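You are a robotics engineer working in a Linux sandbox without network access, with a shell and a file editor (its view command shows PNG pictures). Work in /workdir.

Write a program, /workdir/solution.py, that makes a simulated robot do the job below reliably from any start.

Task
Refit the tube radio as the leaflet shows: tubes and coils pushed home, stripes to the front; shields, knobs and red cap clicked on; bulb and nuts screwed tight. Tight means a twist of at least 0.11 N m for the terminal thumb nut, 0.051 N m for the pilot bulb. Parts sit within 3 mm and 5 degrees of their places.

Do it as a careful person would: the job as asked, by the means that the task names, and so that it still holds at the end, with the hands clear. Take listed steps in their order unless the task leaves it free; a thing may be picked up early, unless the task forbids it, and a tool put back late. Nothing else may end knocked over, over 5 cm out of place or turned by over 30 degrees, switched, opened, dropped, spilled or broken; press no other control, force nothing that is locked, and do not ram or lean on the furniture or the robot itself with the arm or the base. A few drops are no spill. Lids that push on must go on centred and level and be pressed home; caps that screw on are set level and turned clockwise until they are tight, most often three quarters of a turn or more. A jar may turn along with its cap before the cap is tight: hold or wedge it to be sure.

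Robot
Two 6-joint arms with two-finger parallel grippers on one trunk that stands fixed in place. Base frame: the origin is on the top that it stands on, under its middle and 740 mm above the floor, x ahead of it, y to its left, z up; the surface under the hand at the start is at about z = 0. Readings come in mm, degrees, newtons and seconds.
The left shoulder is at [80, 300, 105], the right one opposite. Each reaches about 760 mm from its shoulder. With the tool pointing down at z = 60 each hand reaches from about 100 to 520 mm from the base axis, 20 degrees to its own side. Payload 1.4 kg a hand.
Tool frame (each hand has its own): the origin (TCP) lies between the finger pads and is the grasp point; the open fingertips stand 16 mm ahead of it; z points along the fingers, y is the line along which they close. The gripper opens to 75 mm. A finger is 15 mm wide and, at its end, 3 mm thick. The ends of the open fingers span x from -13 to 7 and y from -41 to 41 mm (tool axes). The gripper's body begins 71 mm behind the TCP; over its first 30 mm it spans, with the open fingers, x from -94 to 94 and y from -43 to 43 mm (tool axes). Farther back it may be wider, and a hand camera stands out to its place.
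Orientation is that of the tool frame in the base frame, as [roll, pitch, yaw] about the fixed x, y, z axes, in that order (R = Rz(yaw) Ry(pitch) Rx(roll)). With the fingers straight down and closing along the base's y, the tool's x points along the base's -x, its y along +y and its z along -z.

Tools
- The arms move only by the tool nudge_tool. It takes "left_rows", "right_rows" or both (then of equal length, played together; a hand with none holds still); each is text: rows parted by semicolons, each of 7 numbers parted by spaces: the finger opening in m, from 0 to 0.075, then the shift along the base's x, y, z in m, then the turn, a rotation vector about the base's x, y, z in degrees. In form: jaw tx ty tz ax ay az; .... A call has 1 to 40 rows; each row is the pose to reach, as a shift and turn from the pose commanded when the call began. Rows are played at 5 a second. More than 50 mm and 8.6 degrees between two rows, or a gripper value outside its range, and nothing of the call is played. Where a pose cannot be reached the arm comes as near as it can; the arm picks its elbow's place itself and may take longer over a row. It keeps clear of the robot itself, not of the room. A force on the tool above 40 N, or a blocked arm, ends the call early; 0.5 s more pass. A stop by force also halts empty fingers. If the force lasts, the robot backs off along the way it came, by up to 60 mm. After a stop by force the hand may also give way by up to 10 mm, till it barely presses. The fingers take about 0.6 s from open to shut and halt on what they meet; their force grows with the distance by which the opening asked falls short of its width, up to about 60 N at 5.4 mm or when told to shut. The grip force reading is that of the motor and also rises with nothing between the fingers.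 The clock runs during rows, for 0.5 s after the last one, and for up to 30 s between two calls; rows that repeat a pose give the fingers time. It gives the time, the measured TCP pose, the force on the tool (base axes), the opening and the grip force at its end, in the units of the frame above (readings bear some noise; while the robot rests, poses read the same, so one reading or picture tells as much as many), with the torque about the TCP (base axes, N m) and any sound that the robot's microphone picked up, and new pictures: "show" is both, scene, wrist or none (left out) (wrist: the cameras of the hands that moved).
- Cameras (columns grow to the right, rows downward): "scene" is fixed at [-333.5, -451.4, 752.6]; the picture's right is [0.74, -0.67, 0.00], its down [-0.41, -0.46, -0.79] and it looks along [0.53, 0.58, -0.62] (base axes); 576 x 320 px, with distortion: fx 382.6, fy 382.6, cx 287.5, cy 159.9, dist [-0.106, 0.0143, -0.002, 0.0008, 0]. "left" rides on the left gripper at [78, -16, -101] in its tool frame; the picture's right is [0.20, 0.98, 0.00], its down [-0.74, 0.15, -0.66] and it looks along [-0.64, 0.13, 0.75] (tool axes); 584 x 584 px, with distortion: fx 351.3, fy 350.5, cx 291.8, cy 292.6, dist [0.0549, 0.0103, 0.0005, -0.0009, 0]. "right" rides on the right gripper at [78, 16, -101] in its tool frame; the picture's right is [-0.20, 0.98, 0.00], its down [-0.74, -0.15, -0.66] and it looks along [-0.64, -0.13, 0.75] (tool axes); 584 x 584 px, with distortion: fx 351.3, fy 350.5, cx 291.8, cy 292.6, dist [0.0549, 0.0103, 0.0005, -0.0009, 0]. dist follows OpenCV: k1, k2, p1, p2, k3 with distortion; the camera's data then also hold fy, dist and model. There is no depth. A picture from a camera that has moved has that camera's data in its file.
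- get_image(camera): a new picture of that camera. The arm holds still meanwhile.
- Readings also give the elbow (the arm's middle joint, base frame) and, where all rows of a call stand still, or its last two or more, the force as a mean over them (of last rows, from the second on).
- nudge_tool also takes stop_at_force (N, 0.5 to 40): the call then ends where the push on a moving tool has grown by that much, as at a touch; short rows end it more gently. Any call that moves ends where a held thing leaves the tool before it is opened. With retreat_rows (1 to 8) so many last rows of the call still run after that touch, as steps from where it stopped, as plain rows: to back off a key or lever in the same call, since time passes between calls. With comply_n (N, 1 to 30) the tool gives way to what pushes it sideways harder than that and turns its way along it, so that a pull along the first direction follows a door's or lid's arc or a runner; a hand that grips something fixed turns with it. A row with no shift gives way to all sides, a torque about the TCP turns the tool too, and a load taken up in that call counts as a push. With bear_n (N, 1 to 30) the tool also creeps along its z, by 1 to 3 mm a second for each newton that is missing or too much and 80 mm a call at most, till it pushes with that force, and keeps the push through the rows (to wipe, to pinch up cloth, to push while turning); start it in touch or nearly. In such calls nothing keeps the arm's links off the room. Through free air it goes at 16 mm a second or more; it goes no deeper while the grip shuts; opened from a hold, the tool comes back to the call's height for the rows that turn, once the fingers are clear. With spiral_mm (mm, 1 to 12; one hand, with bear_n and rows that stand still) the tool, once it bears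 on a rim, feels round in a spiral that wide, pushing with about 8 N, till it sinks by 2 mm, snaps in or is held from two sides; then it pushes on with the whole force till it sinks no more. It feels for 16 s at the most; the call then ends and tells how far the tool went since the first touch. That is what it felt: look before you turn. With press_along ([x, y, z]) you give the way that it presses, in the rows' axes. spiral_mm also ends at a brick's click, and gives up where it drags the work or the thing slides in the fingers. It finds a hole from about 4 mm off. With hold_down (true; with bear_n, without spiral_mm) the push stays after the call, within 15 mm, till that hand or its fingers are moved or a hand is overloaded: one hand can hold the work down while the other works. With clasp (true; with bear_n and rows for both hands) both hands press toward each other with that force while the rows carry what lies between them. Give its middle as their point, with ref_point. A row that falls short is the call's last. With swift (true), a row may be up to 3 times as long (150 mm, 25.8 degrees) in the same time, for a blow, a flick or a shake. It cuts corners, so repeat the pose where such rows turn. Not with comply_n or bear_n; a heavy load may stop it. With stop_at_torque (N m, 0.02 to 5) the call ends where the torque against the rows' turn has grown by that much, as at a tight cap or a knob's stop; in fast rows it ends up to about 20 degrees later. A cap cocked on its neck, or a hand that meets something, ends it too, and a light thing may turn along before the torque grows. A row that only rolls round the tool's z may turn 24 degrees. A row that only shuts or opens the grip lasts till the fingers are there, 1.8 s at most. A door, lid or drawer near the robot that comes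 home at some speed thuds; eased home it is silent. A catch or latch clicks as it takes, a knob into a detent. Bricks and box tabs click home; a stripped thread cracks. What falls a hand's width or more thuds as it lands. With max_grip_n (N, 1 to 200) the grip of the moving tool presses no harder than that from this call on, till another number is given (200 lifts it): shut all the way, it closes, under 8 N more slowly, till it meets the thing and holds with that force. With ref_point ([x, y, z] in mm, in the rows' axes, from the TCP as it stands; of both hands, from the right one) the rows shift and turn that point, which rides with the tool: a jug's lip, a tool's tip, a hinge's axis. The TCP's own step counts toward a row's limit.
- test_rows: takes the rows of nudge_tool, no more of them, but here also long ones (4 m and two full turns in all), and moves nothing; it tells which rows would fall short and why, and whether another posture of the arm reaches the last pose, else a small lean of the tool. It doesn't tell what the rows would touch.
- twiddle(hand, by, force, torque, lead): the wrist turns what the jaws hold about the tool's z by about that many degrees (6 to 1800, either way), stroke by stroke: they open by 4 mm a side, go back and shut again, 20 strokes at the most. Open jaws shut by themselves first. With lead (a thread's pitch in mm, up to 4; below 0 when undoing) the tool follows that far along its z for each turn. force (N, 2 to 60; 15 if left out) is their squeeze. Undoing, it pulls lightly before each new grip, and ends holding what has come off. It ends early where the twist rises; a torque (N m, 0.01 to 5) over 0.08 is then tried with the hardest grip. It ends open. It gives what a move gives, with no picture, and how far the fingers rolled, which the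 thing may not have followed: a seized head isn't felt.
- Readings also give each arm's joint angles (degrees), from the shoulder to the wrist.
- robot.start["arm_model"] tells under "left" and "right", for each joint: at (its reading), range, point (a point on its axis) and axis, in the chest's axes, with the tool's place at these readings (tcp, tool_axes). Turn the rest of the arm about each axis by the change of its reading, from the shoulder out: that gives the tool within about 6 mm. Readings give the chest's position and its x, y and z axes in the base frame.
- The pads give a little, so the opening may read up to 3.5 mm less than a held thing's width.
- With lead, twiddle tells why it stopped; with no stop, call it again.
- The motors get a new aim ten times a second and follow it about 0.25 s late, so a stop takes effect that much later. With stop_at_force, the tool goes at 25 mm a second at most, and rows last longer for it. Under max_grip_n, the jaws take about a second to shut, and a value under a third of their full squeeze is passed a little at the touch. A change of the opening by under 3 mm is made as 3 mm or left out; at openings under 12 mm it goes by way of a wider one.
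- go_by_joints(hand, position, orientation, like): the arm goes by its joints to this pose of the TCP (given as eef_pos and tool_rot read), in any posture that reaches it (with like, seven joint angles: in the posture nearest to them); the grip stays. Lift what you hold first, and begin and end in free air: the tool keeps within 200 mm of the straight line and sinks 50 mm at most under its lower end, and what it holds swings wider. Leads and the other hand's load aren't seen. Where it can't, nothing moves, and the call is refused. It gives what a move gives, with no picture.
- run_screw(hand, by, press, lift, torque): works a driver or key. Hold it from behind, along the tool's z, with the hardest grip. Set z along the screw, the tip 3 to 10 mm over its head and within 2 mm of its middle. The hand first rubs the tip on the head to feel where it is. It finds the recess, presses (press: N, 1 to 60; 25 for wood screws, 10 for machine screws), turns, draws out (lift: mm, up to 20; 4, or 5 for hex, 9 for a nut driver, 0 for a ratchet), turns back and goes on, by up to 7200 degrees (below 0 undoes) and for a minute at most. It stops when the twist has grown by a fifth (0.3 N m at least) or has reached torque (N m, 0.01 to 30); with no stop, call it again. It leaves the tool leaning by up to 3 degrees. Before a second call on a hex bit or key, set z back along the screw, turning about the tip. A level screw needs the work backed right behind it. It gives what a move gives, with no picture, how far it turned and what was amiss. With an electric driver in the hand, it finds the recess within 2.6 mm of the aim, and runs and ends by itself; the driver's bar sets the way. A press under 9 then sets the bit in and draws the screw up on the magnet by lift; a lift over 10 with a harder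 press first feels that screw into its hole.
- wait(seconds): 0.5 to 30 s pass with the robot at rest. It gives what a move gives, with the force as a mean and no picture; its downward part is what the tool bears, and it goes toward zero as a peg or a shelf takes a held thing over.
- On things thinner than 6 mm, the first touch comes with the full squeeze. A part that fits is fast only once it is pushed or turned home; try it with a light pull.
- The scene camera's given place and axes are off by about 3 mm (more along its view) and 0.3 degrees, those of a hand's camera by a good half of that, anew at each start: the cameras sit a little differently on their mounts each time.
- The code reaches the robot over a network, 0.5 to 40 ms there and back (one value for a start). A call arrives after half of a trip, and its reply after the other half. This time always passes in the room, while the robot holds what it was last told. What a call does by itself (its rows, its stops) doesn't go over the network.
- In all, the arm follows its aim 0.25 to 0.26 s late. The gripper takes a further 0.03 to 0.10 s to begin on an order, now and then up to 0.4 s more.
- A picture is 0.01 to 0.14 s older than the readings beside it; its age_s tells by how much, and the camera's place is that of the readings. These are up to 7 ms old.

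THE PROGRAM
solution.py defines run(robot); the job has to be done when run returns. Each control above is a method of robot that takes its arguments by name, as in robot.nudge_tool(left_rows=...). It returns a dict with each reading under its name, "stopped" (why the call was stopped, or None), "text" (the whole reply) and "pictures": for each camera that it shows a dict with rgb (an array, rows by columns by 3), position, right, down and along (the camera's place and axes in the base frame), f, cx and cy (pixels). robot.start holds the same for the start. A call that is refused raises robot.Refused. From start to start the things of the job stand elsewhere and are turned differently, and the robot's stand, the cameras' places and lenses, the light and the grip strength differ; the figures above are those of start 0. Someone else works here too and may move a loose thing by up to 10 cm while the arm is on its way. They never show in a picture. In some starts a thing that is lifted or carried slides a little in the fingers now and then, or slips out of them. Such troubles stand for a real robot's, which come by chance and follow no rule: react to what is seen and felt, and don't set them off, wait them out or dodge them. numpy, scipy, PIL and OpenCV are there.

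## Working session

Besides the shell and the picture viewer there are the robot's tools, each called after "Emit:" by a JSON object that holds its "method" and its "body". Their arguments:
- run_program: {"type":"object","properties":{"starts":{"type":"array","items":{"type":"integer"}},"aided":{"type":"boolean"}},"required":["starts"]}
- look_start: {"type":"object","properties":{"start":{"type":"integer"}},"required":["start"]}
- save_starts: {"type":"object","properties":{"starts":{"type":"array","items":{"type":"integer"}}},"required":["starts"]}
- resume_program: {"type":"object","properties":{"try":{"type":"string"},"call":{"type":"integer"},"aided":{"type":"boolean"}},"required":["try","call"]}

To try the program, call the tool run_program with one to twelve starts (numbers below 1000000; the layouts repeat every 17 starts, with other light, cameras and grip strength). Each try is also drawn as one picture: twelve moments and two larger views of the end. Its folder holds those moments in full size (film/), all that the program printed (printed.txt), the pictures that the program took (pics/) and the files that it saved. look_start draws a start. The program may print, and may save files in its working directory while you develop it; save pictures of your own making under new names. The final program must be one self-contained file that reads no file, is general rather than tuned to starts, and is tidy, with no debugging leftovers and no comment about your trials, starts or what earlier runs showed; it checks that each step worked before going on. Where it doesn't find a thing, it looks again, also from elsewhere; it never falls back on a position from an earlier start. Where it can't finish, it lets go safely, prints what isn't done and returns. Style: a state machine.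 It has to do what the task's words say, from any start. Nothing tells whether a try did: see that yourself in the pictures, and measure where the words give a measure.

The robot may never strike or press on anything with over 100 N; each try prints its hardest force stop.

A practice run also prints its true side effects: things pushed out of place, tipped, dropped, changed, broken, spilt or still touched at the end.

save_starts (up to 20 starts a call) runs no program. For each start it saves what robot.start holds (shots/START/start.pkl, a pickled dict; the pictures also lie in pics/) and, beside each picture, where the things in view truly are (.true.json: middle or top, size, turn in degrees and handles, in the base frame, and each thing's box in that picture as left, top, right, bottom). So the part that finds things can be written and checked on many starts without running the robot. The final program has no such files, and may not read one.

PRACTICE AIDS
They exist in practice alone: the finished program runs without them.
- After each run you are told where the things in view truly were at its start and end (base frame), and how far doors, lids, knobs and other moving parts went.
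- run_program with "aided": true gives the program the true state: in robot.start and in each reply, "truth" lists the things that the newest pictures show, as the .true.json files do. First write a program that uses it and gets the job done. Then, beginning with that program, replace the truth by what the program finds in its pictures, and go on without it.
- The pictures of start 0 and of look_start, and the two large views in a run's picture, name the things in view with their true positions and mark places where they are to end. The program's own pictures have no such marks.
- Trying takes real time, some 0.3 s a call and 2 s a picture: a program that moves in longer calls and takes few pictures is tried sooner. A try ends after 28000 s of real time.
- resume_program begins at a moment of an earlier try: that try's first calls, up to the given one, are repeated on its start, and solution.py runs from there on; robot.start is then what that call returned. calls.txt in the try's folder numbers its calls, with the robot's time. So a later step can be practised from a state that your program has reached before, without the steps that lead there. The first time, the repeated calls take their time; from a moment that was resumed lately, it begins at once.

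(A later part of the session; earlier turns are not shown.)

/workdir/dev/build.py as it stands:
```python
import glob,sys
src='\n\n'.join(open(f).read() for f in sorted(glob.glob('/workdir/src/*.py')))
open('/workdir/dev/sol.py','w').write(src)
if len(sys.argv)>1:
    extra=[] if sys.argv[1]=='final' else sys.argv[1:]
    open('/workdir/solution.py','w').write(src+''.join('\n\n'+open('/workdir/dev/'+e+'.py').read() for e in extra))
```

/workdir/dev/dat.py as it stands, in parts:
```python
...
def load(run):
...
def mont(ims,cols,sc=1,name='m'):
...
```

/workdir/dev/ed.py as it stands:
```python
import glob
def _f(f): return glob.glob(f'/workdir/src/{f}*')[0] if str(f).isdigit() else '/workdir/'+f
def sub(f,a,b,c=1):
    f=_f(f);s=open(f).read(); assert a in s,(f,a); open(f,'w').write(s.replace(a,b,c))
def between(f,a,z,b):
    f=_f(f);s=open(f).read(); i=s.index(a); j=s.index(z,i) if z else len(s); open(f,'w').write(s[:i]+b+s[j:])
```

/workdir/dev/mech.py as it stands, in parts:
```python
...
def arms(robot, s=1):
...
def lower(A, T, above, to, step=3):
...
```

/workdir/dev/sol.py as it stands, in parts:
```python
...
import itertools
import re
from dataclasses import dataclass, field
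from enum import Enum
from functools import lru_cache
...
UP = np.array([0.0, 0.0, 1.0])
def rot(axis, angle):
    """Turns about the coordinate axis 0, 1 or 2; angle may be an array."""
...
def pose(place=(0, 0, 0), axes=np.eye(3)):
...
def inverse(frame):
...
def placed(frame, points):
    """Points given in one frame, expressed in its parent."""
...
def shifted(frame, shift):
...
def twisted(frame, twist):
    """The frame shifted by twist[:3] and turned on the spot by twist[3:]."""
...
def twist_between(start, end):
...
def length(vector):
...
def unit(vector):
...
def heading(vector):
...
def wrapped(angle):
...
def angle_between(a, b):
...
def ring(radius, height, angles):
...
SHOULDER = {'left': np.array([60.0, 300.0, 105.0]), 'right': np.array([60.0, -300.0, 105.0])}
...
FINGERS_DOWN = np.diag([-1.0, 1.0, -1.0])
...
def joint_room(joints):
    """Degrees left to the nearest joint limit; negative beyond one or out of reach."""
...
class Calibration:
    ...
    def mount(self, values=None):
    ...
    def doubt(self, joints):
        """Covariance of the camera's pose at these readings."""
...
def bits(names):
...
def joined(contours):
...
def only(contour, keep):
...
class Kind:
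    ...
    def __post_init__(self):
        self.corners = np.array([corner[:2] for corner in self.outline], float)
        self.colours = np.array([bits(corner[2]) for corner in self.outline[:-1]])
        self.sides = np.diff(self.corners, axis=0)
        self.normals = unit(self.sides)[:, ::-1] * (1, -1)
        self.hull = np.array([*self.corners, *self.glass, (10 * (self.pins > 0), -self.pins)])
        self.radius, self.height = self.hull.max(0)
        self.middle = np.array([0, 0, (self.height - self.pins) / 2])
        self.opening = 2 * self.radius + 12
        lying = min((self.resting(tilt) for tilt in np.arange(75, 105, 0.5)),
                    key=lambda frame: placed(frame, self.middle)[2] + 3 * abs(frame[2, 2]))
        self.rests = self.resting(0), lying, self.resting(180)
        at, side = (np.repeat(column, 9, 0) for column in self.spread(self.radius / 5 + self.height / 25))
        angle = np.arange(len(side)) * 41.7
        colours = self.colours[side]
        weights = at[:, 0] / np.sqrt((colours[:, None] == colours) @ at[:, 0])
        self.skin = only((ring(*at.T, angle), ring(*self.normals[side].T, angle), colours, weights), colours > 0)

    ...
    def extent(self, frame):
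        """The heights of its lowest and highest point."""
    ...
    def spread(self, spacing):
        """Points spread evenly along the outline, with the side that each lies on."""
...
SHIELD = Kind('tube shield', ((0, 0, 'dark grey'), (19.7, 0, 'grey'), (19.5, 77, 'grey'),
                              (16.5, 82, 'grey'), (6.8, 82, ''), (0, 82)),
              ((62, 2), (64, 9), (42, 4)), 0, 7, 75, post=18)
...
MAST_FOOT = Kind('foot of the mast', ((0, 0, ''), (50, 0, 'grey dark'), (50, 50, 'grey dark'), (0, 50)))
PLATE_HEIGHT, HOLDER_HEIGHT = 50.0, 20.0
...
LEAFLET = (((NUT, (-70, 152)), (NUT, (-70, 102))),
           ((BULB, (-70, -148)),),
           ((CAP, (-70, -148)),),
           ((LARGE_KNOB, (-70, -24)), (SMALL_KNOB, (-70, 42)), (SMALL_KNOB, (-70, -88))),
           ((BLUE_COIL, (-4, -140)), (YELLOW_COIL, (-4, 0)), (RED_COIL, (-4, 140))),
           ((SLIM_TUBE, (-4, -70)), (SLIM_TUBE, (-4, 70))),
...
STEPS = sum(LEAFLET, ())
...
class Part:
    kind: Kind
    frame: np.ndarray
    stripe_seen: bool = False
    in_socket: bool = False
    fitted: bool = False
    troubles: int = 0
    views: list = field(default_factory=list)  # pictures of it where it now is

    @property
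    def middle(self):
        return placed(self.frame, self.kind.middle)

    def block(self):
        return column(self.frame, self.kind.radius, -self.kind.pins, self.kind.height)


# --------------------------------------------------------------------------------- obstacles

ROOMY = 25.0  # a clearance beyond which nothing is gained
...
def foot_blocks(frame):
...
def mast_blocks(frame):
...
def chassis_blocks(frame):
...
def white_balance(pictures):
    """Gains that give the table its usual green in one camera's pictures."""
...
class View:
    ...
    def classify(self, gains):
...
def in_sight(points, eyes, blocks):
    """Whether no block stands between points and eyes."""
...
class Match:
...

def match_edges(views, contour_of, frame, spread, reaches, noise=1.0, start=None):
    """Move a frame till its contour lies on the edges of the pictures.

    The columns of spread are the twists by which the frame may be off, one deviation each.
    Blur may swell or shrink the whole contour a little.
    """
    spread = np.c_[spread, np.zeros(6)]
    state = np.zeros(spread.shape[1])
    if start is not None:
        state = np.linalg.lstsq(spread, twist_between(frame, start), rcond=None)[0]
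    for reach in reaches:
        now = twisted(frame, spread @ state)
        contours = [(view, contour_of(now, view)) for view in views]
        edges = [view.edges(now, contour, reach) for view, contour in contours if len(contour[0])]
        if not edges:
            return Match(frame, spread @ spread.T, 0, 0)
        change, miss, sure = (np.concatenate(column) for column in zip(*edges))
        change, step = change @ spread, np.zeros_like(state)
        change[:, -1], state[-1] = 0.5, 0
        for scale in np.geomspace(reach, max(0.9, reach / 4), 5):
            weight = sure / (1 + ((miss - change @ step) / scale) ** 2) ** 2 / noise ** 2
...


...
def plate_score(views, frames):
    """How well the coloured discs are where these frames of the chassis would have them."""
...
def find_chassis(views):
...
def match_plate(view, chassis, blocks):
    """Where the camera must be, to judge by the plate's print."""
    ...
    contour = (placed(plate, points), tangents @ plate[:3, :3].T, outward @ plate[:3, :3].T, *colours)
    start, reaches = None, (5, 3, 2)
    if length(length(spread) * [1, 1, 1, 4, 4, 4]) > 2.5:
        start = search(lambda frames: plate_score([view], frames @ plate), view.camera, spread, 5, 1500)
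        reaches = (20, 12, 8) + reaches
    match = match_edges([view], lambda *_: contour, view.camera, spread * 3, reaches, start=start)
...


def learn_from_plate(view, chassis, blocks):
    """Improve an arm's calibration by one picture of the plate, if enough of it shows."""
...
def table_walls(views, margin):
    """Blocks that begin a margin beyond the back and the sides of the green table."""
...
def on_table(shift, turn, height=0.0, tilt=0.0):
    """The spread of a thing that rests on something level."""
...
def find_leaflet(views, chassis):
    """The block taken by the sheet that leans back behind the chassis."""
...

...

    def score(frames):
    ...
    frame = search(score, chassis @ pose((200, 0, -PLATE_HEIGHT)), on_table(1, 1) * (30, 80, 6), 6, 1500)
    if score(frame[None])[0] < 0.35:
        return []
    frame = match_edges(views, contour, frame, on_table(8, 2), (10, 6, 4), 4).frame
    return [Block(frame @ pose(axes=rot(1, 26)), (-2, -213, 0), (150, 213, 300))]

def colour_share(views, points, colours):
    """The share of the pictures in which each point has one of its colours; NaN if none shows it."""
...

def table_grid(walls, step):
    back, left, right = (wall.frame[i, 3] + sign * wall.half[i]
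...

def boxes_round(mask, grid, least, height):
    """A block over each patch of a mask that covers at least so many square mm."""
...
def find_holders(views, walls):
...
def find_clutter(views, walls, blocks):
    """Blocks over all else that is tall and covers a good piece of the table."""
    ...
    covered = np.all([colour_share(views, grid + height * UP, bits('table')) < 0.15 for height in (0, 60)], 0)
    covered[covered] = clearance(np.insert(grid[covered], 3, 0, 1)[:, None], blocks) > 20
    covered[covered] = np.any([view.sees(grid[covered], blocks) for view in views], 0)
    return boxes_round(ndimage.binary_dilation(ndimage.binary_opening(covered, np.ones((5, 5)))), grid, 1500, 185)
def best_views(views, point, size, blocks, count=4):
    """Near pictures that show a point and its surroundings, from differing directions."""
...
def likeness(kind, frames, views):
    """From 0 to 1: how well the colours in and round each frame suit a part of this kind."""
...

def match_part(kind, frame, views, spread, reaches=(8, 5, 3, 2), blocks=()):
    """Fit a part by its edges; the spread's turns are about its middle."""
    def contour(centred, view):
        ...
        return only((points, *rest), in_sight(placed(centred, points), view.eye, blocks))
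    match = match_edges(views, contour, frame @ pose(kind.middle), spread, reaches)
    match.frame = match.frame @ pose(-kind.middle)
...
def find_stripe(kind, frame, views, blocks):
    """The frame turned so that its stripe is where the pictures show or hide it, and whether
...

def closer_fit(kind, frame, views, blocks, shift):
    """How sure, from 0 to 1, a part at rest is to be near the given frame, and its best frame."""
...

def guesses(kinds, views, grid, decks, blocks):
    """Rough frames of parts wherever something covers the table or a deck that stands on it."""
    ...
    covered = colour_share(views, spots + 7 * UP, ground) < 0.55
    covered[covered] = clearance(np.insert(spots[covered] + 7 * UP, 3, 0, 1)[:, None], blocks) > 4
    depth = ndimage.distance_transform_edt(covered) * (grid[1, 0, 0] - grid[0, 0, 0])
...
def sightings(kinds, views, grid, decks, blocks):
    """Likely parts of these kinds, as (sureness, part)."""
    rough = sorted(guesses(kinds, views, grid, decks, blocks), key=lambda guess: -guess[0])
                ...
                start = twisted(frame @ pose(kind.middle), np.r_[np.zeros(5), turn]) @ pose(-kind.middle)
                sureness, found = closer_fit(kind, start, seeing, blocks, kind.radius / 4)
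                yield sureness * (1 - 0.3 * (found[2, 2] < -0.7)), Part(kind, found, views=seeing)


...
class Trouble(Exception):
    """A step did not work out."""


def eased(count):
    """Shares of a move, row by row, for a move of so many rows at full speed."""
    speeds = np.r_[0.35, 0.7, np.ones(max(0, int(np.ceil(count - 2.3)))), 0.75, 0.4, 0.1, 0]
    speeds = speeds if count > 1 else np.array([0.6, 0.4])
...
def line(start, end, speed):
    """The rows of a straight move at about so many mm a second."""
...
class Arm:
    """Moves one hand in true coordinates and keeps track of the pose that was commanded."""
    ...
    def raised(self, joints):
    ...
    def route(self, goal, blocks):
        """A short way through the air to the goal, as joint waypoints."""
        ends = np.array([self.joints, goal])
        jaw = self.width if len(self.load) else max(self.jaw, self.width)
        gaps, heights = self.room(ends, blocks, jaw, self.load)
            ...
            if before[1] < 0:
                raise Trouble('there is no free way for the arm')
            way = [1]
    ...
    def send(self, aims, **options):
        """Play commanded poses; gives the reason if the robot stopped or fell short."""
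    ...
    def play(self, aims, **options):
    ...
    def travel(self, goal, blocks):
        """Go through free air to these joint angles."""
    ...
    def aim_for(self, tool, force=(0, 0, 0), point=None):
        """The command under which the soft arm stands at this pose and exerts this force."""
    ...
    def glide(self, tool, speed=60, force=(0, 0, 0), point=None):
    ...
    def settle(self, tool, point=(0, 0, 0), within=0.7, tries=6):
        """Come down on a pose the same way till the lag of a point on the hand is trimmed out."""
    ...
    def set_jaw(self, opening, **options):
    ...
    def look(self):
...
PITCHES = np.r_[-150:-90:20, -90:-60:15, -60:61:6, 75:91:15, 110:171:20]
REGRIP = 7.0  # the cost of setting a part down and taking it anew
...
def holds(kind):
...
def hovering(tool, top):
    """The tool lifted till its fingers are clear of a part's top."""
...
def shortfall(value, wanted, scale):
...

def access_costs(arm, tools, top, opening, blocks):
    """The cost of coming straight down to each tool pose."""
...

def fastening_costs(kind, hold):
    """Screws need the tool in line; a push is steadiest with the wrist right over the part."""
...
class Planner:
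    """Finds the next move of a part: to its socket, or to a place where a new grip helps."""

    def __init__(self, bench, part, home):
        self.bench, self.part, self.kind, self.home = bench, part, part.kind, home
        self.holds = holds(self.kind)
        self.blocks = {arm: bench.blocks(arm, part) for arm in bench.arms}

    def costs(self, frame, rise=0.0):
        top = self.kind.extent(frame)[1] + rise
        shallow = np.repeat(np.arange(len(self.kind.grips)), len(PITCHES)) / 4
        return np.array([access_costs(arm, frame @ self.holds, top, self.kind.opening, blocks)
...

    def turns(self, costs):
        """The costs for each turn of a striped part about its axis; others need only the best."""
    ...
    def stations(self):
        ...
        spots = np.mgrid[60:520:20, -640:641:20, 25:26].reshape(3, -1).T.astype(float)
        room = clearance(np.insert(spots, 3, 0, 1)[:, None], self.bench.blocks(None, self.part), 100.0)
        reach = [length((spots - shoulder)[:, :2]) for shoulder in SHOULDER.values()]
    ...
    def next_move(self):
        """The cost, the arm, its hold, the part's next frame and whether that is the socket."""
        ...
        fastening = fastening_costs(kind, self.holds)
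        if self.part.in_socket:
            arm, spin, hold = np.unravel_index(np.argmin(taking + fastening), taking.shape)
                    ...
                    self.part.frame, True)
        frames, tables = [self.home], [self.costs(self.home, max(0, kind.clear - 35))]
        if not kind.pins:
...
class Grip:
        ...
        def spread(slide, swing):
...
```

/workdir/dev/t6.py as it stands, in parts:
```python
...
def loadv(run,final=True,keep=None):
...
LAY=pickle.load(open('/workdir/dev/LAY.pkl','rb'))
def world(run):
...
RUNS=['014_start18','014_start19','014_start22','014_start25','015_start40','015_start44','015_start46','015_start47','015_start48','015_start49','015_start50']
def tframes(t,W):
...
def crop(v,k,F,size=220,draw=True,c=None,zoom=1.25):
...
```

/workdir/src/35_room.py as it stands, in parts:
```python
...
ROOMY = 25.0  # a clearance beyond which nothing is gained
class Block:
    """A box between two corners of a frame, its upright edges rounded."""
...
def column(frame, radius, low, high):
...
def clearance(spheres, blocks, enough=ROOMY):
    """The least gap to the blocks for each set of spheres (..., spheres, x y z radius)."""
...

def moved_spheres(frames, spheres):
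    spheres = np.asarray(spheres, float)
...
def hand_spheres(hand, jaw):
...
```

View /workdir/pics/m.png

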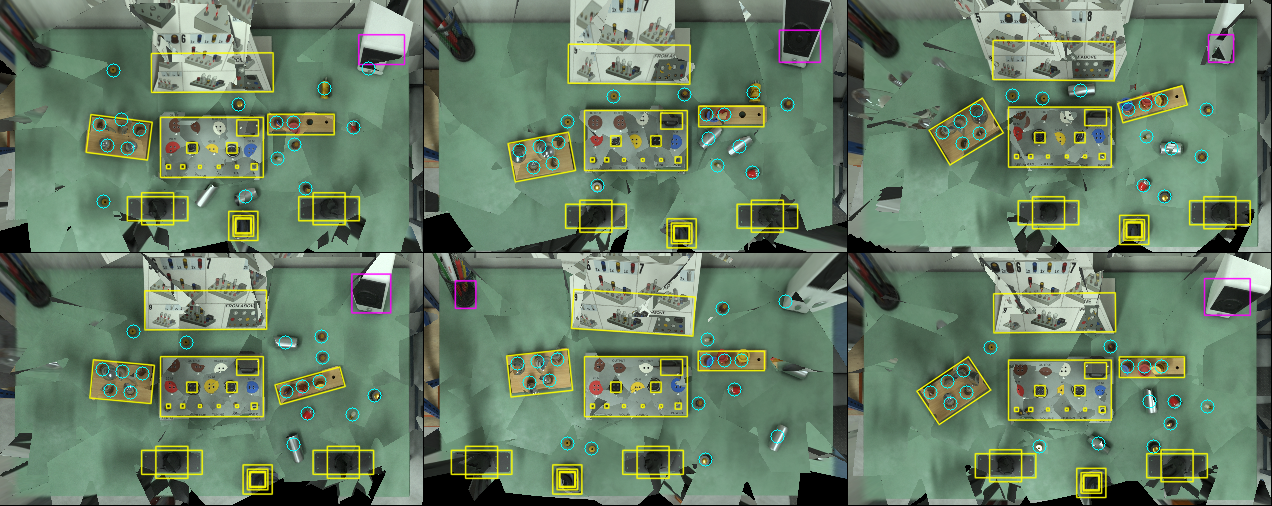

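View /workdir/pics/m2.png

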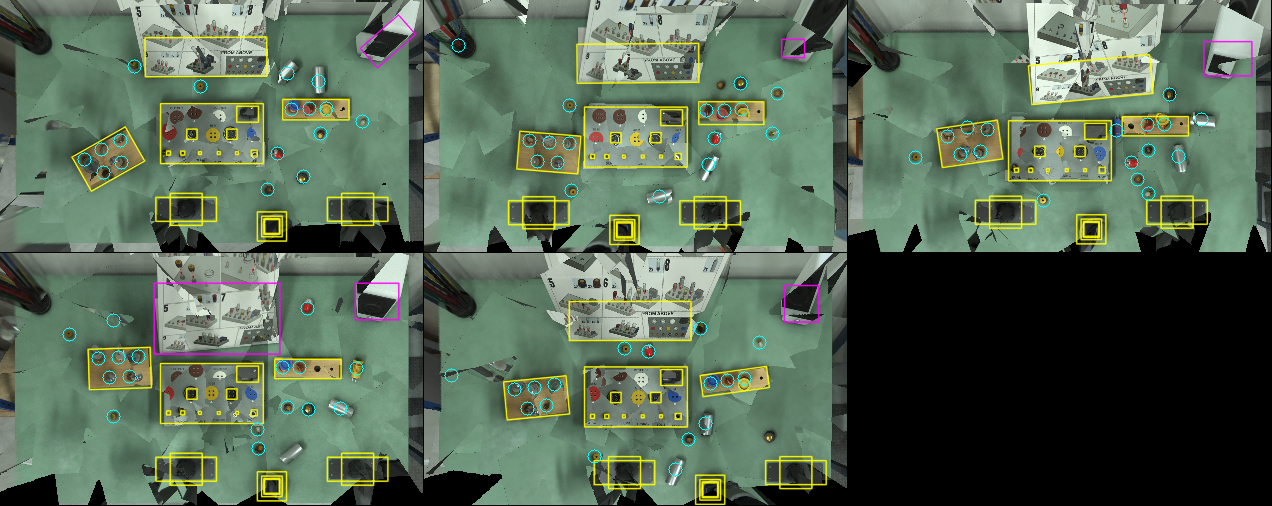

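```bash
cd /workdir/dev && export OMP_NUM_THREADS=1 && cat > /tmp/q.py <<'E'
from t6 import *
R=[]
for n in range(17):
    T=LAY[n];c=[t['centre'] for t in T if t['name']=='radio chassis'][0]
    P=[t for t in T if t['name'] in K]
    d=np.array([min(length((np.array(t['centre'])-s)[:2]) for s in SHOULDER.values()) for t in P]);X=np.array([t['centre'] for t in P])
    print(n,len(P),c[:2],'reach',d.min().round(),P[d.argmin()]['name'],d.max().round(),P[d.argmax()]['name'],'x',X[:,0].min(),X[:,0].max(),'dy',(X[:,1]-c[1]).min(),(X[:,1]-c[1]).max(),sum('holder' in t['name'] for t in T))
E
PYTHONPATH=. python /tmp/q.py
```

```text
Traceback (most recent call last):
  File "/tmp/q.py", line 1, in <module>
    from t6 import *
  File "/workdir/dev/t6.py", line 1, in <module>
    from sol import *
  File "/workdir/dev/sol.py", line 13, in <module>
    import cv2
ModuleNotFoundError: No module named 'cv2'
```

```bash
cd /workdir/dev && export OMP_NUM_THREADS=1 OPENBLAS_NUM_THREADS=1 && cp /tmp/q.py q.py && python q.py; cat > q2.py <<'E'
from t6 import *
ims=[]
for run in (RUNS[0],RUNS[9],RUNS[4]):
    C,T,W=world(run);V=loadv(run);B=chassis_blocks(C)+foot_blocks(W@pose((60,300,0)))+foot_blocks(W@pose((60,-300,0)))+mast_blocks(W)
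    for t in T:
        if t['name']=='tube shield':
            F=tframes(t,W)[0];S=best_views(V,placed(F,SHIELD.middle),20,B);s,F2=closer_fit(SHIELD,F,S,B,5) if S else (0,F);print(run,t['centre'],len(S),round(s,2),[round(likeness(SHIELD,F2[None],[v])[0],2) for v in S],[(v.model.hand,v.gains.round(2).tolist()) for v in S][:2])
            ims+=[crop(v,SHIELD,F2,160) for v in S]+[np.zeros((160,160,3),np.uint8)]*(4-len(S))
mont(ims,8)
E
python q2.py
```

```text
0 17 [325.0, 260.0] reach 152.0 terminal thumb nut 522.0 power tube x 72.0 472.0 dy -504.0 456.0 2
1 17 [275.0, 110.0] reach 107.0 small knob 506.0 terminal thumb nut x 83.0 542.0 dy -498.0 391.0 2
2 17 [325.0, 160.0] reach 105.0 large knob 514.0 small knob x 165.0 492.0 dy -532.0 405.0 2
3 17 [325, -40] reach 146.0 tube shield 488.0 tube shield x 125.0 529.0 dy -478.0 509.0 2
4 17 [325.0, -40.0] reach 144.0 tube shield 479.0 small knob x 31.0 481.0 dy -560.0 381.0 0
5 17 [325.0, 260.0] reach 199.0 large knob 462.0 power tube x 114.0 485.0 dy -515.0 407.0 2
6 17 [325.0, -240.0] reach 184.0 large knob 589.0 small knob x 65.0 596.0 dy -549.0 413.0 1
7 17 [325, -40] reach 135.0 large knob 445.0 red bulb cap x 144.0 479.0 dy -517.0 386.0 0
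8 17 [325, 160] reach 171.0 pilot bulb 475.0 terminal thumb nut x 121.0 515.0 dy -572.0 381.0 0
9 17 [325.0, 260.0] reach 156.0 terminal thumb nut 527.0 small knob x 97.0 494.0 dy -529.0 419.0 0
10 17 [325.0, 110.0] reach 104.0 large knob 474.0 small knob x 126.0 475.0 dy -520.0 452.0 2
11 17 [325.0, -240.0] reach 127.0 small knob 588.0 large knob x 89.0 484.0 dy -529.0 377.0 0
12 17 [325.0, 210.0] reach 223.0 large knob 531.0 tube shield x 127.0 558.0 dy -529.0 442.0 2
13 17 [325.0, -40.0] reach 141.0 terminal thumb nut 477.0 small knob x 116.0 510.0 dy -497.0 372.0 2
14 17 [275.0, 110.0] reach 117.0 pilot bulb 412.0 large knob x 102.0 471.0 dy -500.0 505.0 2
15 17 [325.0, 210.0] reach 218.0 tube shield 620.0 terminal thumb nut x 115.0 623.0 dy -507.0 495.0 2
16 17 [325.0, 260.0] reach 115.0 terminal thumb nut 570.0 small knob x 69.0 562.0 dy -471.0 423.0 2
014_start18 [99.0, -10.0, 20.0] 4 0.52 [np.float64(0.7), np.float64(0.7), np.float64(0.51), np.float64(0.63)] [('left', [0.93, 1.02, 0.98]), ('right', [0.94, 1.02, 0.97])]
014_start18 [104.0, 129.0, 20.0] 4 0.41 [np.float64(0.71), np.float64(0.68), np.float64(0.48), np.float64(0.6)] [('left', [0.93, 1.02, 0.98]), ('left', [0.93, 1.02, 0.98])]
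015_start49 [115.0, -71.0, 20.0] 4 0.39 [np.float64(0.77), np.float64(0.77), np.float64(0.76), np.float64(0.72)] [('right', [0.91, 0.99, 0.96]), ('left', [1.01, 1.09, 1.04])]
015_start49 [271.0, -244.0, 20.0] 4 0.53 [np.float64(0.72), np.float64(0.62), np.float64(0.72), np.float64(0.7)] [('right', [0.91, 0.99, 0.96]), ('right', [0.91, 0.99, 0.96])]
015_start40 [149.0, -736.0, 20.0] 2 0.29 [np.float64(0.67), np.float64(0.59)] [('right', [1.0, 1.11, 1.11]), ('right', [1.0, 1.11, 1.11])]
015_start40 [373.0, -789.0, 20.0] 0 0 [] []
```

View /workdir/pics/m.png

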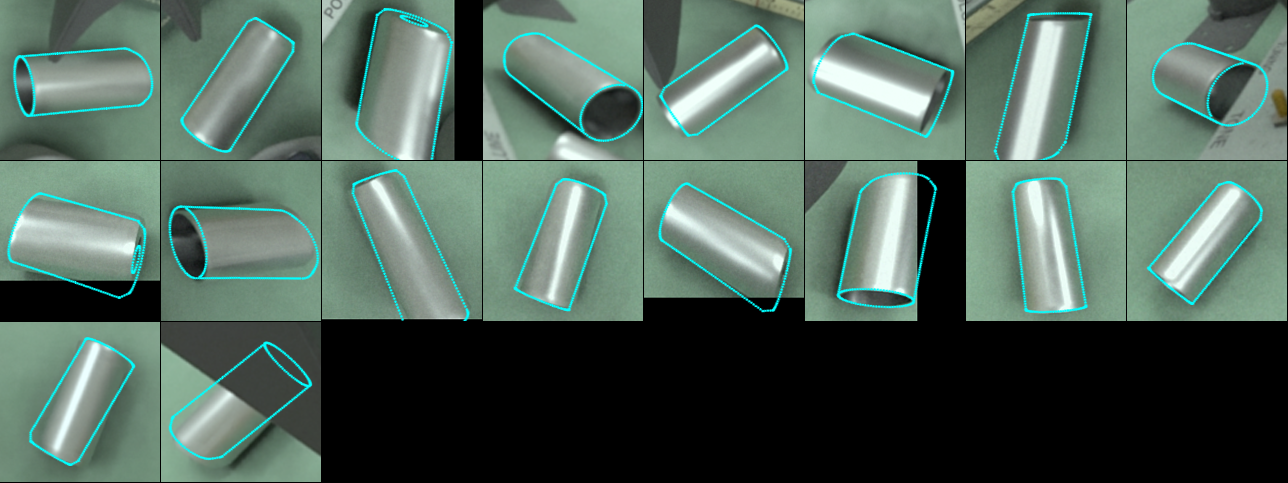

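```bash
cd /workdir/dev && cp -r ../src /tmp/src_bak1 && cat > /tmp/e.py <<'E'
import sys; sys.path.insert(0,'/workdir/dev')
from ed import *
between(30,"    stripe_seen: bool = False\n","    @property\n    def middle",'''    sureness: float
    stripe_seen: bool = False
    step: tuple = None  # the step in whose place it sits, loosely or fitted

    @property
    def lying(self):
        return abs(self.frame[2, 2]) < 0.7

''')
between(44,"def table_grid","def boxes_round",'''def table_grid(walls, step, place=(0, 0), radius=np.inf):
    back, left, right = (wall.frame[i, 3] + sign * (wall.half[i] + 45)
                         for wall, i, sign in zip(walls, (0, 1, 1), (-1, -1, 1)))
    low, high = np.clip(np.add.outer((-radius, radius), place[:2]), (-20, right), (back, left))
    return np.dstack(np.mgrid[low[0]:high[0] + 2 * step:step, low[1]:high[1] + 2 * step:step, :1])


''')
sub(44,"    covered[covered] = clearance(np.insert(grid[covered], 3, 0, 1)[:, None], blocks) > 20\n","    covered[covered] = gaps_at(grid[covered], blocks) > 20\n")
sub(44,"clearance(np.insert(spots[covered] + 7 * UP, 3, 0, 1)[:, None], blocks) > 4","gaps_at(spots[covered] + 7 * UP, blocks) > 4")
sub(70,"clearance(np.insert(spots, 3, 0, 1)[:, None], self.bench.blocks(None, self.part), 100.0)","gaps_at(spots, self.bench.blocks(None, self.part), 100.0)")
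sub(35,"def moved_spheres",'''def gaps_at(points, blocks, enough=ROOMY):
    return clearance(np.insert(points, 3, 0, -1)[..., None, :], blocks, enough)


def moved_spheres''')
between(44,"def closer_fit","def guesses",'''def sureness(kind, frame, views, blocks):
    """From 0 to 1: how well a part in this frame suits the pictures' colours and edges."""
    edges = [match_part(kind, frame, [view], on_table(1.5, 1, 1), (4, 2), blocks).share for view in views]
    return np.sqrt(likeness(kind, frame[None], views)[0]) * np.mean(edges)


def closer_fit(kind, frame, views, blocks, shift):
    """The best frame near the given one for a part at rest."""
    back, lying = pose(-kind.middle), abs(frame[2, 2]) < 0.7
    frame = search(lambda frames: likeness(kind, frames @ back, views), frame @ pose(kind.middle),
                   on_table(shift, 10 * lying), 3, 40) @ back
    return match_part(kind, frame, views, on_table(3, 5 * lying), (6, 3), blocks).frame


''')
sub(44,'"""Likely parts of these kinds, as (sureness, part)."""','"""Likely parts of these kinds; several may claim the same place."""')
between(44,"                sureness, found = closer_fit",None,'''                found = closer_fit(kind, start, seeing, blocks, kind.radius / 4)
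                yield Part(kind, found, sureness(kind, found, seeing, blocks) * (1 - 0.3 * (found[2, 2] < -0.7)))
''')
sub(44,'''    if score(frame[None])[0] < 0.35:
        return []
''','''    if score(frame[None])[0] < 0.35:
        return None
''')
sub(44,"    return [Block(frame @ pose(axes=rot(1, 26)), (-2, -213, 0), (150, 213, 300))]","    return Block(frame @ pose(axes=rot(1, 26)), (-2, -213, 0), (150, 213, 300))")
sub(70,"if self.part.in_socket:","if self.part.step:")
sub(70,'''    def __init__(self, bench, part, home):
        self.bench, self.part, self.kind, self.home = bench, part, part.kind, home
        self.holds = holds(self.kind)
''','''    def __init__(self, bench, part, home, shunned):
        """shunned: tool poses at which something went wrong."""
        self.bench, self.part, self.kind, self.home = bench, part, part.kind, home
        self.holds, self.shunned = holds(self.kind), shunned
''')
between(70,"        shallow = np.repeat","    def turns",'''        tools = frame @ self.holds
        extra = np.repeat(np.arange(len(self.kind.grips)), len(PITCHES)) / 4
        for tool in self.shunned:
            alike = np.sum(tools[..., :3, :3] * tool[:3, :3], (-1, -2)) > 2.8
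            extra = extra + 5 * alike * (length(tools[..., :3, 3] - tool[:3, 3]) < 50)
        return np.array([access_costs(arm, tools, top, self.kind.opening, blocks) + extra
                         for arm, blocks in self.blocks.items()], np.float32)

''')
sub(0 if 0 else '00',"import re\n","import re\nfrom collections import Counter\n")
E
python /tmp/e.py
cat > ../src/65_bench.py <<'E'
# --------------------------------------------------------------------------------- the bench

class Bench:
    """What is known about the things on the table, and the moves that serve to find it out."""

    def __init__(self, robot):
        self.arms = [Arm(robot, hand) for hand in SHOULDER]
        self.chassis, self.mast = None, pose()
        self.fixtures, self.holders, self.clutter, self.walls, self.unexplored = [], [], [], [], []
        self.parts, self.views = [], []

    def blocks(self, arm=None, *without):
        """All that stands about; for an arm that moves, also the other arm and the unknown."""
        blocks = mast_blocks(self.mast) + self.fixtures + self.holders + self.clutter + self.walls
        for other in self.arms:
            foot = placed(other.model.foot(other.model.values), SHOULDER[other.hand])
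            blocks += foot_blocks(pose(foot * (1, 1, 0)))
            if arm not in (None, other):
                blocks += other.blocks() + self.unexplored
        return blocks + [part.block() for part in self.parts if part not in without]

    def loose(self, kind=None):
        return [part for part in self.parts if not part.step and kind in (None, part.kind)]

    def missing(self):
        return Counter(kind for kind, _ in STEPS) - Counter(part.kind for part in self.parts)

    # Moving and looking.

    def park(self, arm):
        if np.abs(arm.joints - arm.parked).max() > 5:
            arm.travel(arm.parked, self.blocks(arm))

    def go(self, arm, joints, *without):
        """Move one arm through the air, with the other out of its way."""
        for other in self.arms:
            if other is not arm:
                self.park(other)
        arm.travel(np.asarray(joints, float), self.blocks(arm, *without))

    def look_at(self, target, direction=UP, distances=(170, 210, 260, 330), part=None):
        """One more picture of a place, from near this direction and unlike the last one."""
        options = []
        for arm in self.arms:
            joints, eyes = arm.outlooks(target, distances)
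            gap, height = arm.room(joints, self.blocks(arm), arm.width)
            joints, eyes = only((joints, eyes), (gap > 18) & (height > 45))
            rays = unit(eyes - target)
            solid = [block for block in self.blocks(arm, part) if block not in self.unexplored]
            costs = (angle_between(rays, unit(direction)) + length(eyes - target) / 5
                     + np.abs(joints - arm.joints).max(1) / 8)
            for point in target + ring(12, 0, np.arange(0, 360, 90)):
                costs += 25 * ~in_sight(point, eyes, solid)
            for view in self.views[-1:] if part else ():
                costs += 2 * np.maximum(35 - angle_between(rays, unit(view.eye - target)), 0)
            options += [(costs[i], arm, joints[i]) for i in np.argsort(costs)[:20:8]]
        for _, arm, joints in sorted(options, key=lambda option: option[0]):
            try:
                self.go(arm, joints)
            except Trouble as trouble:
                print(f'Looking from elsewhere, as {trouble}.')
                continue
            self.views.append(arm.look())
            return self.views[-1]
        return None

    # The survey.

    def find_radio(self):
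        for arm in self.arms:
            arm.travel(arm.joints - (0, 14, 4, 0, 0, 0), self.blocks(arm))
            self.park(arm)
        for posture in ((-22, 9, -7), (-30, 6, -7), (-26, 14, -20)):
            for arm in self.arms:
                for swing in (25, -17, -60):
                    self.go(arm, (arm.side * swing, *posture, 0, 0))
                    self.views.append(arm.look())
                arm.gains = white_balance([view.rgb for view in self.views[-3:]])
                for view in self.views[-3:]:
                    view.classify(arm.gains)
            self.chassis = find_chassis(self.views)
            if self.chassis is not None:
                leaflet = self.chassis @ pose((178, 0, -PLATE_HEIGHT), rot(1, 20))
                self.fixtures = [*chassis_blocks(self.chassis), Block(leaflet, (0, -340, 0), (100, 340, 300))]
                self.unexplored = unknown_blocks(self.chassis)
                self.measure_table(-130)
                return
        raise Trouble('the radio is not to be seen')

    def measure_table(self, margin):
        """Keep the arms over the table, and park them as far outward as it allows."""
        for view in self.views:
            view.place()
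        self.walls = table_walls(self.views, margin)
        for arm in self.arms:
            postures = np.array([arm.raised([arm.side * swing, 0, 0, 0, 0, 0]) for swing in range(0, 61, 5)])
            arm.parked = postures[max(0, np.sum(arm.room(postures, self.walls, 75)[0] > 18) - 1)]

    def calibrate(self, arm, wanted=12):
        """Look at the plate from the postures that tell most about the arm."""
        outlooks = [arm.outlooks(placed(self.chassis, (10, y, 0)), (200, 270)) for y in (-70, 0, 70)]
        joints, eyes = joined(outlooks)
        joints = np.random.default_rng(0).permutation(joints[eyes[:, 2] > 190])[:2000]
        joints = joints[arm.room(joints, self.blocks(arm), arm.width)[0] > 18][:300]
        for _ in range(2 * wanted):
            if len(arm.model.sightings) >= wanted or not len(joints):
                break
            gain = np.linalg.slogdet(arm.model.doubt(joints))[1]
            if not arm.model.sightings:
                gain = -(arm.model.tool(joints) @ arm.model.mount())[:, 2, 2] * 5
            best = joints[np.argmax(gain - np.abs(joints - arm.joints).max(1) / 150)]
            joints = joints[length(joints - best) > 25]
            with suppress(NoWay):
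                self.go(arm, best)
                self.views.append(arm.look())
                learn_from_plate(self.views[-1], self.chassis, self.fixtures[1:])
        if len(arm.model.sightings) < 4:
            raise Trouble(f'the {arm.hand} camera cannot make out the plate')

    def explore(self):
        """Look over all the table within reach, and find what stands and lies on it."""
        self.unexplored = unknown_blocks(self.chassis)
        self.parts = [part for part in self.parts if part.step]
        for arm in self.arms[::-1]:
            for radius, swings in ((470, (-45, -17, 12, 40, 68)), (230, (90, 45, 0, -45, -85))):
                for target in SHOULDER[arm.hand] * (1, 1, 0) + ring(radius, 55, np.multiply(swings, arm.side)):
                    if gaps_at(target, self.walls) > -100:
                        self.look_at(target, UP, (240, 290))
        self.measure_table(25)
        self.fixtures[-1] = find_leaflet(self.views, self.chassis) or self.fixtures[-1]
        self.mast = find_mast(self.views, self.mast, self.fixtures)
        self.holders, self.clutter = find_holders(self.views, self.walls), []
        for holder in self.holders:
            for side in (-1, 1):
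                self.look_at(holder.frame[:3, 3] + 25 * UP, np.array([-1, 0.6 * side, 1]))
        filled = [Block(holder.frame, -holder.half, holder.half + 100 * UP) for holder in self.holders]
        self.clutter = find_clutter(self.views, self.walls, self.blocks() + filled)
        self.take_stock()
        self.unexplored = []

    # The parts.

    def take_stock(self, place=(0, 0), radius=np.inf):
        """Bring the list of parts in line with what the pictures show round a place."""
        blocks, known = self.blocks(None, *self.loose()), []
        for part in self.loose():
            views = best_views(self.views, part.middle, part.kind.radius, self.blocks(None, part))
            near = length(part.middle[:2] - place[:2]) < radius
            if not (near and views) or likeness(part.kind, part.frame[None], views)[0] > 0.1:
                known.append(part)
        self.parts = [part for part in self.parts if part.step]
        decks = [(holder, 'wood') for holder in self.holders]
        known += sightings(self.missing(), self.views, table_grid(self.walls, 4, place, radius), decks, blocks)
        for surplus, least in ((False, 0.27), (True, 0.38)):
            for part in sorted(known, key=lambda part: -part.sureness):
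                if part.sureness > least and (surplus or self.missing()[part.kind]):
                    if not any(part.overlaps(other) for other in self.parts):
                        self.parts.append(part)

    def seek(self, kinds, places, looks):
        """Look wherever the table has not been seen bare, near these places first."""
        grid, tried = table_grid(self.walls, 6), []
        reach = np.min([length((grid - shoulder)[..., :2]) for shoulder in SHOULDER.values()], 0)
        away = np.min([length((grid - place)[..., :2]) for place in places], 0)
        while len(tried) < looks and any(self.missing()[kind] for kind in kinds):
            bare = colour_share(self.views, grid + 5 * UP, bits('table')) > 0.4
            depth = ndimage.distance_transform_edt(np.pad(
                ~bare & (reach < 680) & (gaps_at(grid + 9 * UP, self.blocks() + tried) > 3), 1))[1:-1, 1:-1] * 6
            if depth.max() < 10:
                break
            spot = grid[depth > 10][np.argmax((3 * np.minimum(depth, 60) - away)[depth > 10])]
            tried.append(column(pose(spot), 45, 0, 20))
            if self.look_at(spot + 10 * UP, UP, (240, 290, 360)):
                self.take_stock(spot, 170)
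        return not any(self.missing()[kind] for kind in kinds)

    def inspect(self, part):
        """What close pictures show in place of a loose part; None if it is not of its kind."""
        kind, self.views = part.kind, []
        side = -part.frame[:3, 2 if part.lying else 0]
        target = part.middle if part.lying or not kind.stripe else placed(part.frame, 18 * UP)
        for direction in (side + 0.7 * UP, side + 3 * UP):
            self.look_at(target, direction, part=part)
        self.parts.remove(part)
        before = list(self.parts)
        self.take_stock(part.middle, 20 + kind.radius)
        found = [new for new in self.loose(kind) if new not in before]
        return min(found, key=lambda new: length(new.middle - part.middle), default=None)

    def seek_stripe(self, part):
        """Look round a part till its stripe shows, as far as the arms can."""
        for looks_left in (2, 1, 0):
            part.frame, part.stripe_seen = find_stripe(part.kind, part.frame, self.views, self.blocks(None, part))
            if part.stripe_seen or not looks_left:
                return
            self.look_at(placed(part.frame, 10 * UP), 0.6 * UP - part.frame[:3, 0], part=part)

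    def as_seen(self, view, frame):
        """Where a frame on the chassis is to the arm that took this picture."""
        plate = match_plate(view, self.chassis, self.blocks())
        return view.camera @ inverse(plate.frame) @ frame if plate.share > 0.5 else frame

    def gauge(self, part, home, view):
        """How far a part stands out of its place; None if the picture does not show it there."""
        home = self.as_seen(view, home)
        blocks = self.blocks(None, *(other for other in self.parts if other.step and other.step[1] == part.step[1]))
        blocks = [block for block in blocks if length((block.frame - home)[:2, 3]) > 5]
        matches = [match_part(part.kind, shifted(home, height * UP), [view], on_table(0.4, 0, 2, 0.5), (5, 3, 2), blocks)
                   for height in np.arange(0, part.kind.entry - part.kind.seat, 3)]
        best = max(matches, key=lambda match: match.share)
        shows = best.share > 0.3 and likeness(part.kind, best.frame[None], [view])[0] > 0.12
        return best.frame[2, 3] - home[2, 3] if shows else None
E
cat > ../src/80_handling.py <<'E'
# ---------------------------------------------------------------------------------- handling

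class Grip:
    """One part in one hand, from the approach to the release."""

    def __init__(self, bench, part, arm, hold):
        self.bench, self.part, self.kind, self.arm = bench, part, part.kind, arm
        self.origin = self.target = part.frame
        self.anchor = self.hold = hold  # as it was taken or last slipped, and as last measured

    @property
    def frame(self):
        """Where the held part is."""
        return self.arm.tool @ inverse(self.hold)

    @property
    def height(self):
        return self.frame[2, 3] - self.target[2, 3]

    @property
    def holding(self):
        return self.arm.jaw == 0 and self.arm.width > 0.8 * self.kind.radius

    @property
    def clicked(self):
        return 'snap' in self.arm.heard or 'click' in self.arm.heard

    def over(self, height):
        """The tool's pose with the part this high over its target."""
        return shifted(self.target, height * UP) @ self.hold

    def hover(self, rise=0.0):
        return hovering(self.over(0), self.kind.extent(self.target)[1] + rise)

    # Picking up.

    def refit(self, shift, reaches):
        """Correct the place of the part at rest by a picture from this hand; gives its sureness."""
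        part, view = self.part, self.arm.look()
        blocks = self.bench.blocks(None, part)
        part.frame = match_part(self.kind, part.frame, [view], on_table(shift, 2 * part.lying, 0.5),
                                reaches, blocks).frame
        if self.kind.stripe and not part.step:
            self.bench.views.append(view)
            part.frame, part.stripe_seen = find_stripe(self.kind, part.frame, self.bench.views, blocks)
        self.origin = self.target = part.frame
        return sureness(self.kind, part.frame, [view], blocks)

    def approach(self):
        """Hover over the part; False if it lies otherwise than planned."""
        arm, planned = self.arm, self.target
        arm.jaw = self.kind.opening
        self.bench.go(arm, arm.model.joints(self.hover()))
        if self.refit(3, (12, 8, 4, 2)) < 0.18 and not self.part.step:
            raise Trouble(f'the {self.kind.name} does not show under the hand')
        change = twist_between(planned, self.target)
        return length(change[:3]) < 6 and length(change[3:]) < 10

    def take(self):
        arm = self.arm
        arm.trim = np.maximum(self.hover()[2, 3] - arm.tool[2, 3], 0) * UP
        arm.settle(self.hover(-10), tries=1)
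        if length(arm.settle(self.over(0))) > 3:
            raise Trouble(f'the fingers do not get round the {self.kind.name}')
        self.refit(1.5, (6, 3, 2))
        self.close()

    def close(self):
        """Shut the fingers, which draws the part to their middle and squares it."""
        arm = self.arm
        pinch = pose(self.hold[2, 3] * UP)
        held = inverse(arm.tool) @ self.target @ pinch
        arm.set_jaw(0, max_grip_n=200)
        if not 1.3 * self.kind.radius < arm.width < 2 * self.kind.radius + 3:
            arm.set_jaw(self.kind.opening)
            raise Trouble(f'the fingers missed the {self.kind.name}')
        square = np.degrees(np.cross(held[:3, 2], unit(held[:3, 2] * (1, 0, 1))))
        self.anchor = self.hold = pinch @ inverse(twisted(held, np.r_[0, -held[1, 3], 0, square]))
        arm.heard = ''

    def lift(self):
        self.arm.load = moved_spheres(inverse(self.hold), self.kind.spheres())
        self.arm.glide(self.over(15), 30)
        self.arm.glide(self.hover())
        self.measure(self.arm.look())

    def play_in_fingers(self, slide, swing):
        """The spread of a part that may slide and swing between the pads."""
        tool = self.arm.tool
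        turns = tool[:3, :3] * (0.6, swing, 0.6)
        lever = placed(self.frame, self.kind.middle) - tool[:3, 3]
        return np.block([[tool[:3, :3] * (slide, 0.5, slide), np.radians(np.cross(turns.T, lever).T)],
                         [np.zeros((3, 3)), turns]])

    def measure(self, view):
        """Find how the part sits in the fingers."""
        kind, tool = self.kind, self.arm.tool
        if not self.holding:
            raise Trouble(f'the {kind.name} has slipped out of the fingers')
        blocks = self.bench.blocks(None, self.part)
        frame = tool @ inverse(self.anchor)
        match = match_part(kind, frame, [view], self.play_in_fingers(0.7, 1.5), (6, 4, 2), blocks)
        wide = self.play_in_fingers(4, 8)
        slipped = max((match_part(kind, frame, [view], wide, (10, 6, 3, 2), blocks, wide[:, ::2] @ slip)
                       for slip in itertools.product((-1.2, 0, 1.2), repeat=3)), key=lambda other: other.found)
        if slipped.found > 1.25 * match.found + 3 and slipped.share > match.share + 0.12:
            match, self.anchor = slipped, inverse(slipped.frame) @ tool
        frame = match.frame
        if kind.stripe:
            turned_frame, shows = find_stripe(kind, frame, [view], blocks)
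            if shows:
                self.anchor = inverse(turned_frame) @ frame @ self.anchor
                frame, self.part.stripe_seen = turned_frame, True
        self.hold, self.part.frame = inverse(frame) @ tool, frame
        self.arm.load = moved_spheres(inverse(self.hold), kind.spheres())
        return match

    # Carrying and setting down.

    def carry(self, target, rise=0.0):
        arm, kind = self.arm, self.kind
        cost = access_costs(arm, (target @ self.hold)[None], kind.extent(target)[1] + rise, kind.opening,
                            self.bench.blocks(arm, self.part), 3)
        if target is not self.origin and not np.isfinite(cost[0]):
            raise Trouble(f'the {kind.name} sits awkwardly in the fingers')
        self.target = target
        self.bench.go(arm, arm.model.joints(self.hover(rise)), self.part)

    def line_up(self, height, within=0.45):
        return self.arm.settle(self.over(height), placed(inverse(self.hold), -self.kind.pins * UP), within)

    def set_down(self):
        self.measure(self.arm.look())
        over_holder = gaps_at(self.target[:3, 3], self.bench.holders) < 3
        self.line_up(5 + self.kind.pins * over_holder, 0.8)
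        self.arm.glide(self.over(-3), 15)

    def rise(self, rise=0.0):
        """Go straight up if the hand is down at its target."""
        tool, hover = self.arm.tool, self.hover(rise)
        if length((tool - hover)[:2, 3]) < 30 and tool[2, 3] < hover[2, 3] - 3:
            self.arm.glide(shifted(tool, (hover - tool)[2, 3] * UP))

    def release(self):
        arm = self.arm
        if self.holding:
            with suppress(Trouble):
                arm.glide(arm.tool)
            self.part.frame = self.target
        arm.set_jaw(self.kind.opening)
        arm.load = arm.load[:0]
        self.rise()

    # Fitting.

    def sight(self, home):
        """Measure the part and the plate in one picture."""
        view = self.arm.look()
        self.measure(view)
        self.target = self.bench.as_seen(view, home)

    def feel(self, height, reach):
        """Stir the part's foot on its socket in a widening spiral."""
        offsets = ring(np.linspace(0, reach, 9 * reach + 10), 0, 40 * np.arange(9 * reach + 10))
        foot = placed(self.frame, -self.kind.pins * UP)
        self.arm.play([self.arm.aim_for(shifted(self.over(height), offset), 0.15 * offset, foot)
                       for offset in offsets])

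    def push(self, force):
        self.arm.glide(self.over(self.height), 20, -force * UP, self.frame[:3, 3])

    def ease(self):
        """Take the load off, so that the arm reads true."""
        for force in (3, 1):
            self.push(force)

    def insert(self, home):
        """Get the part started in its socket."""
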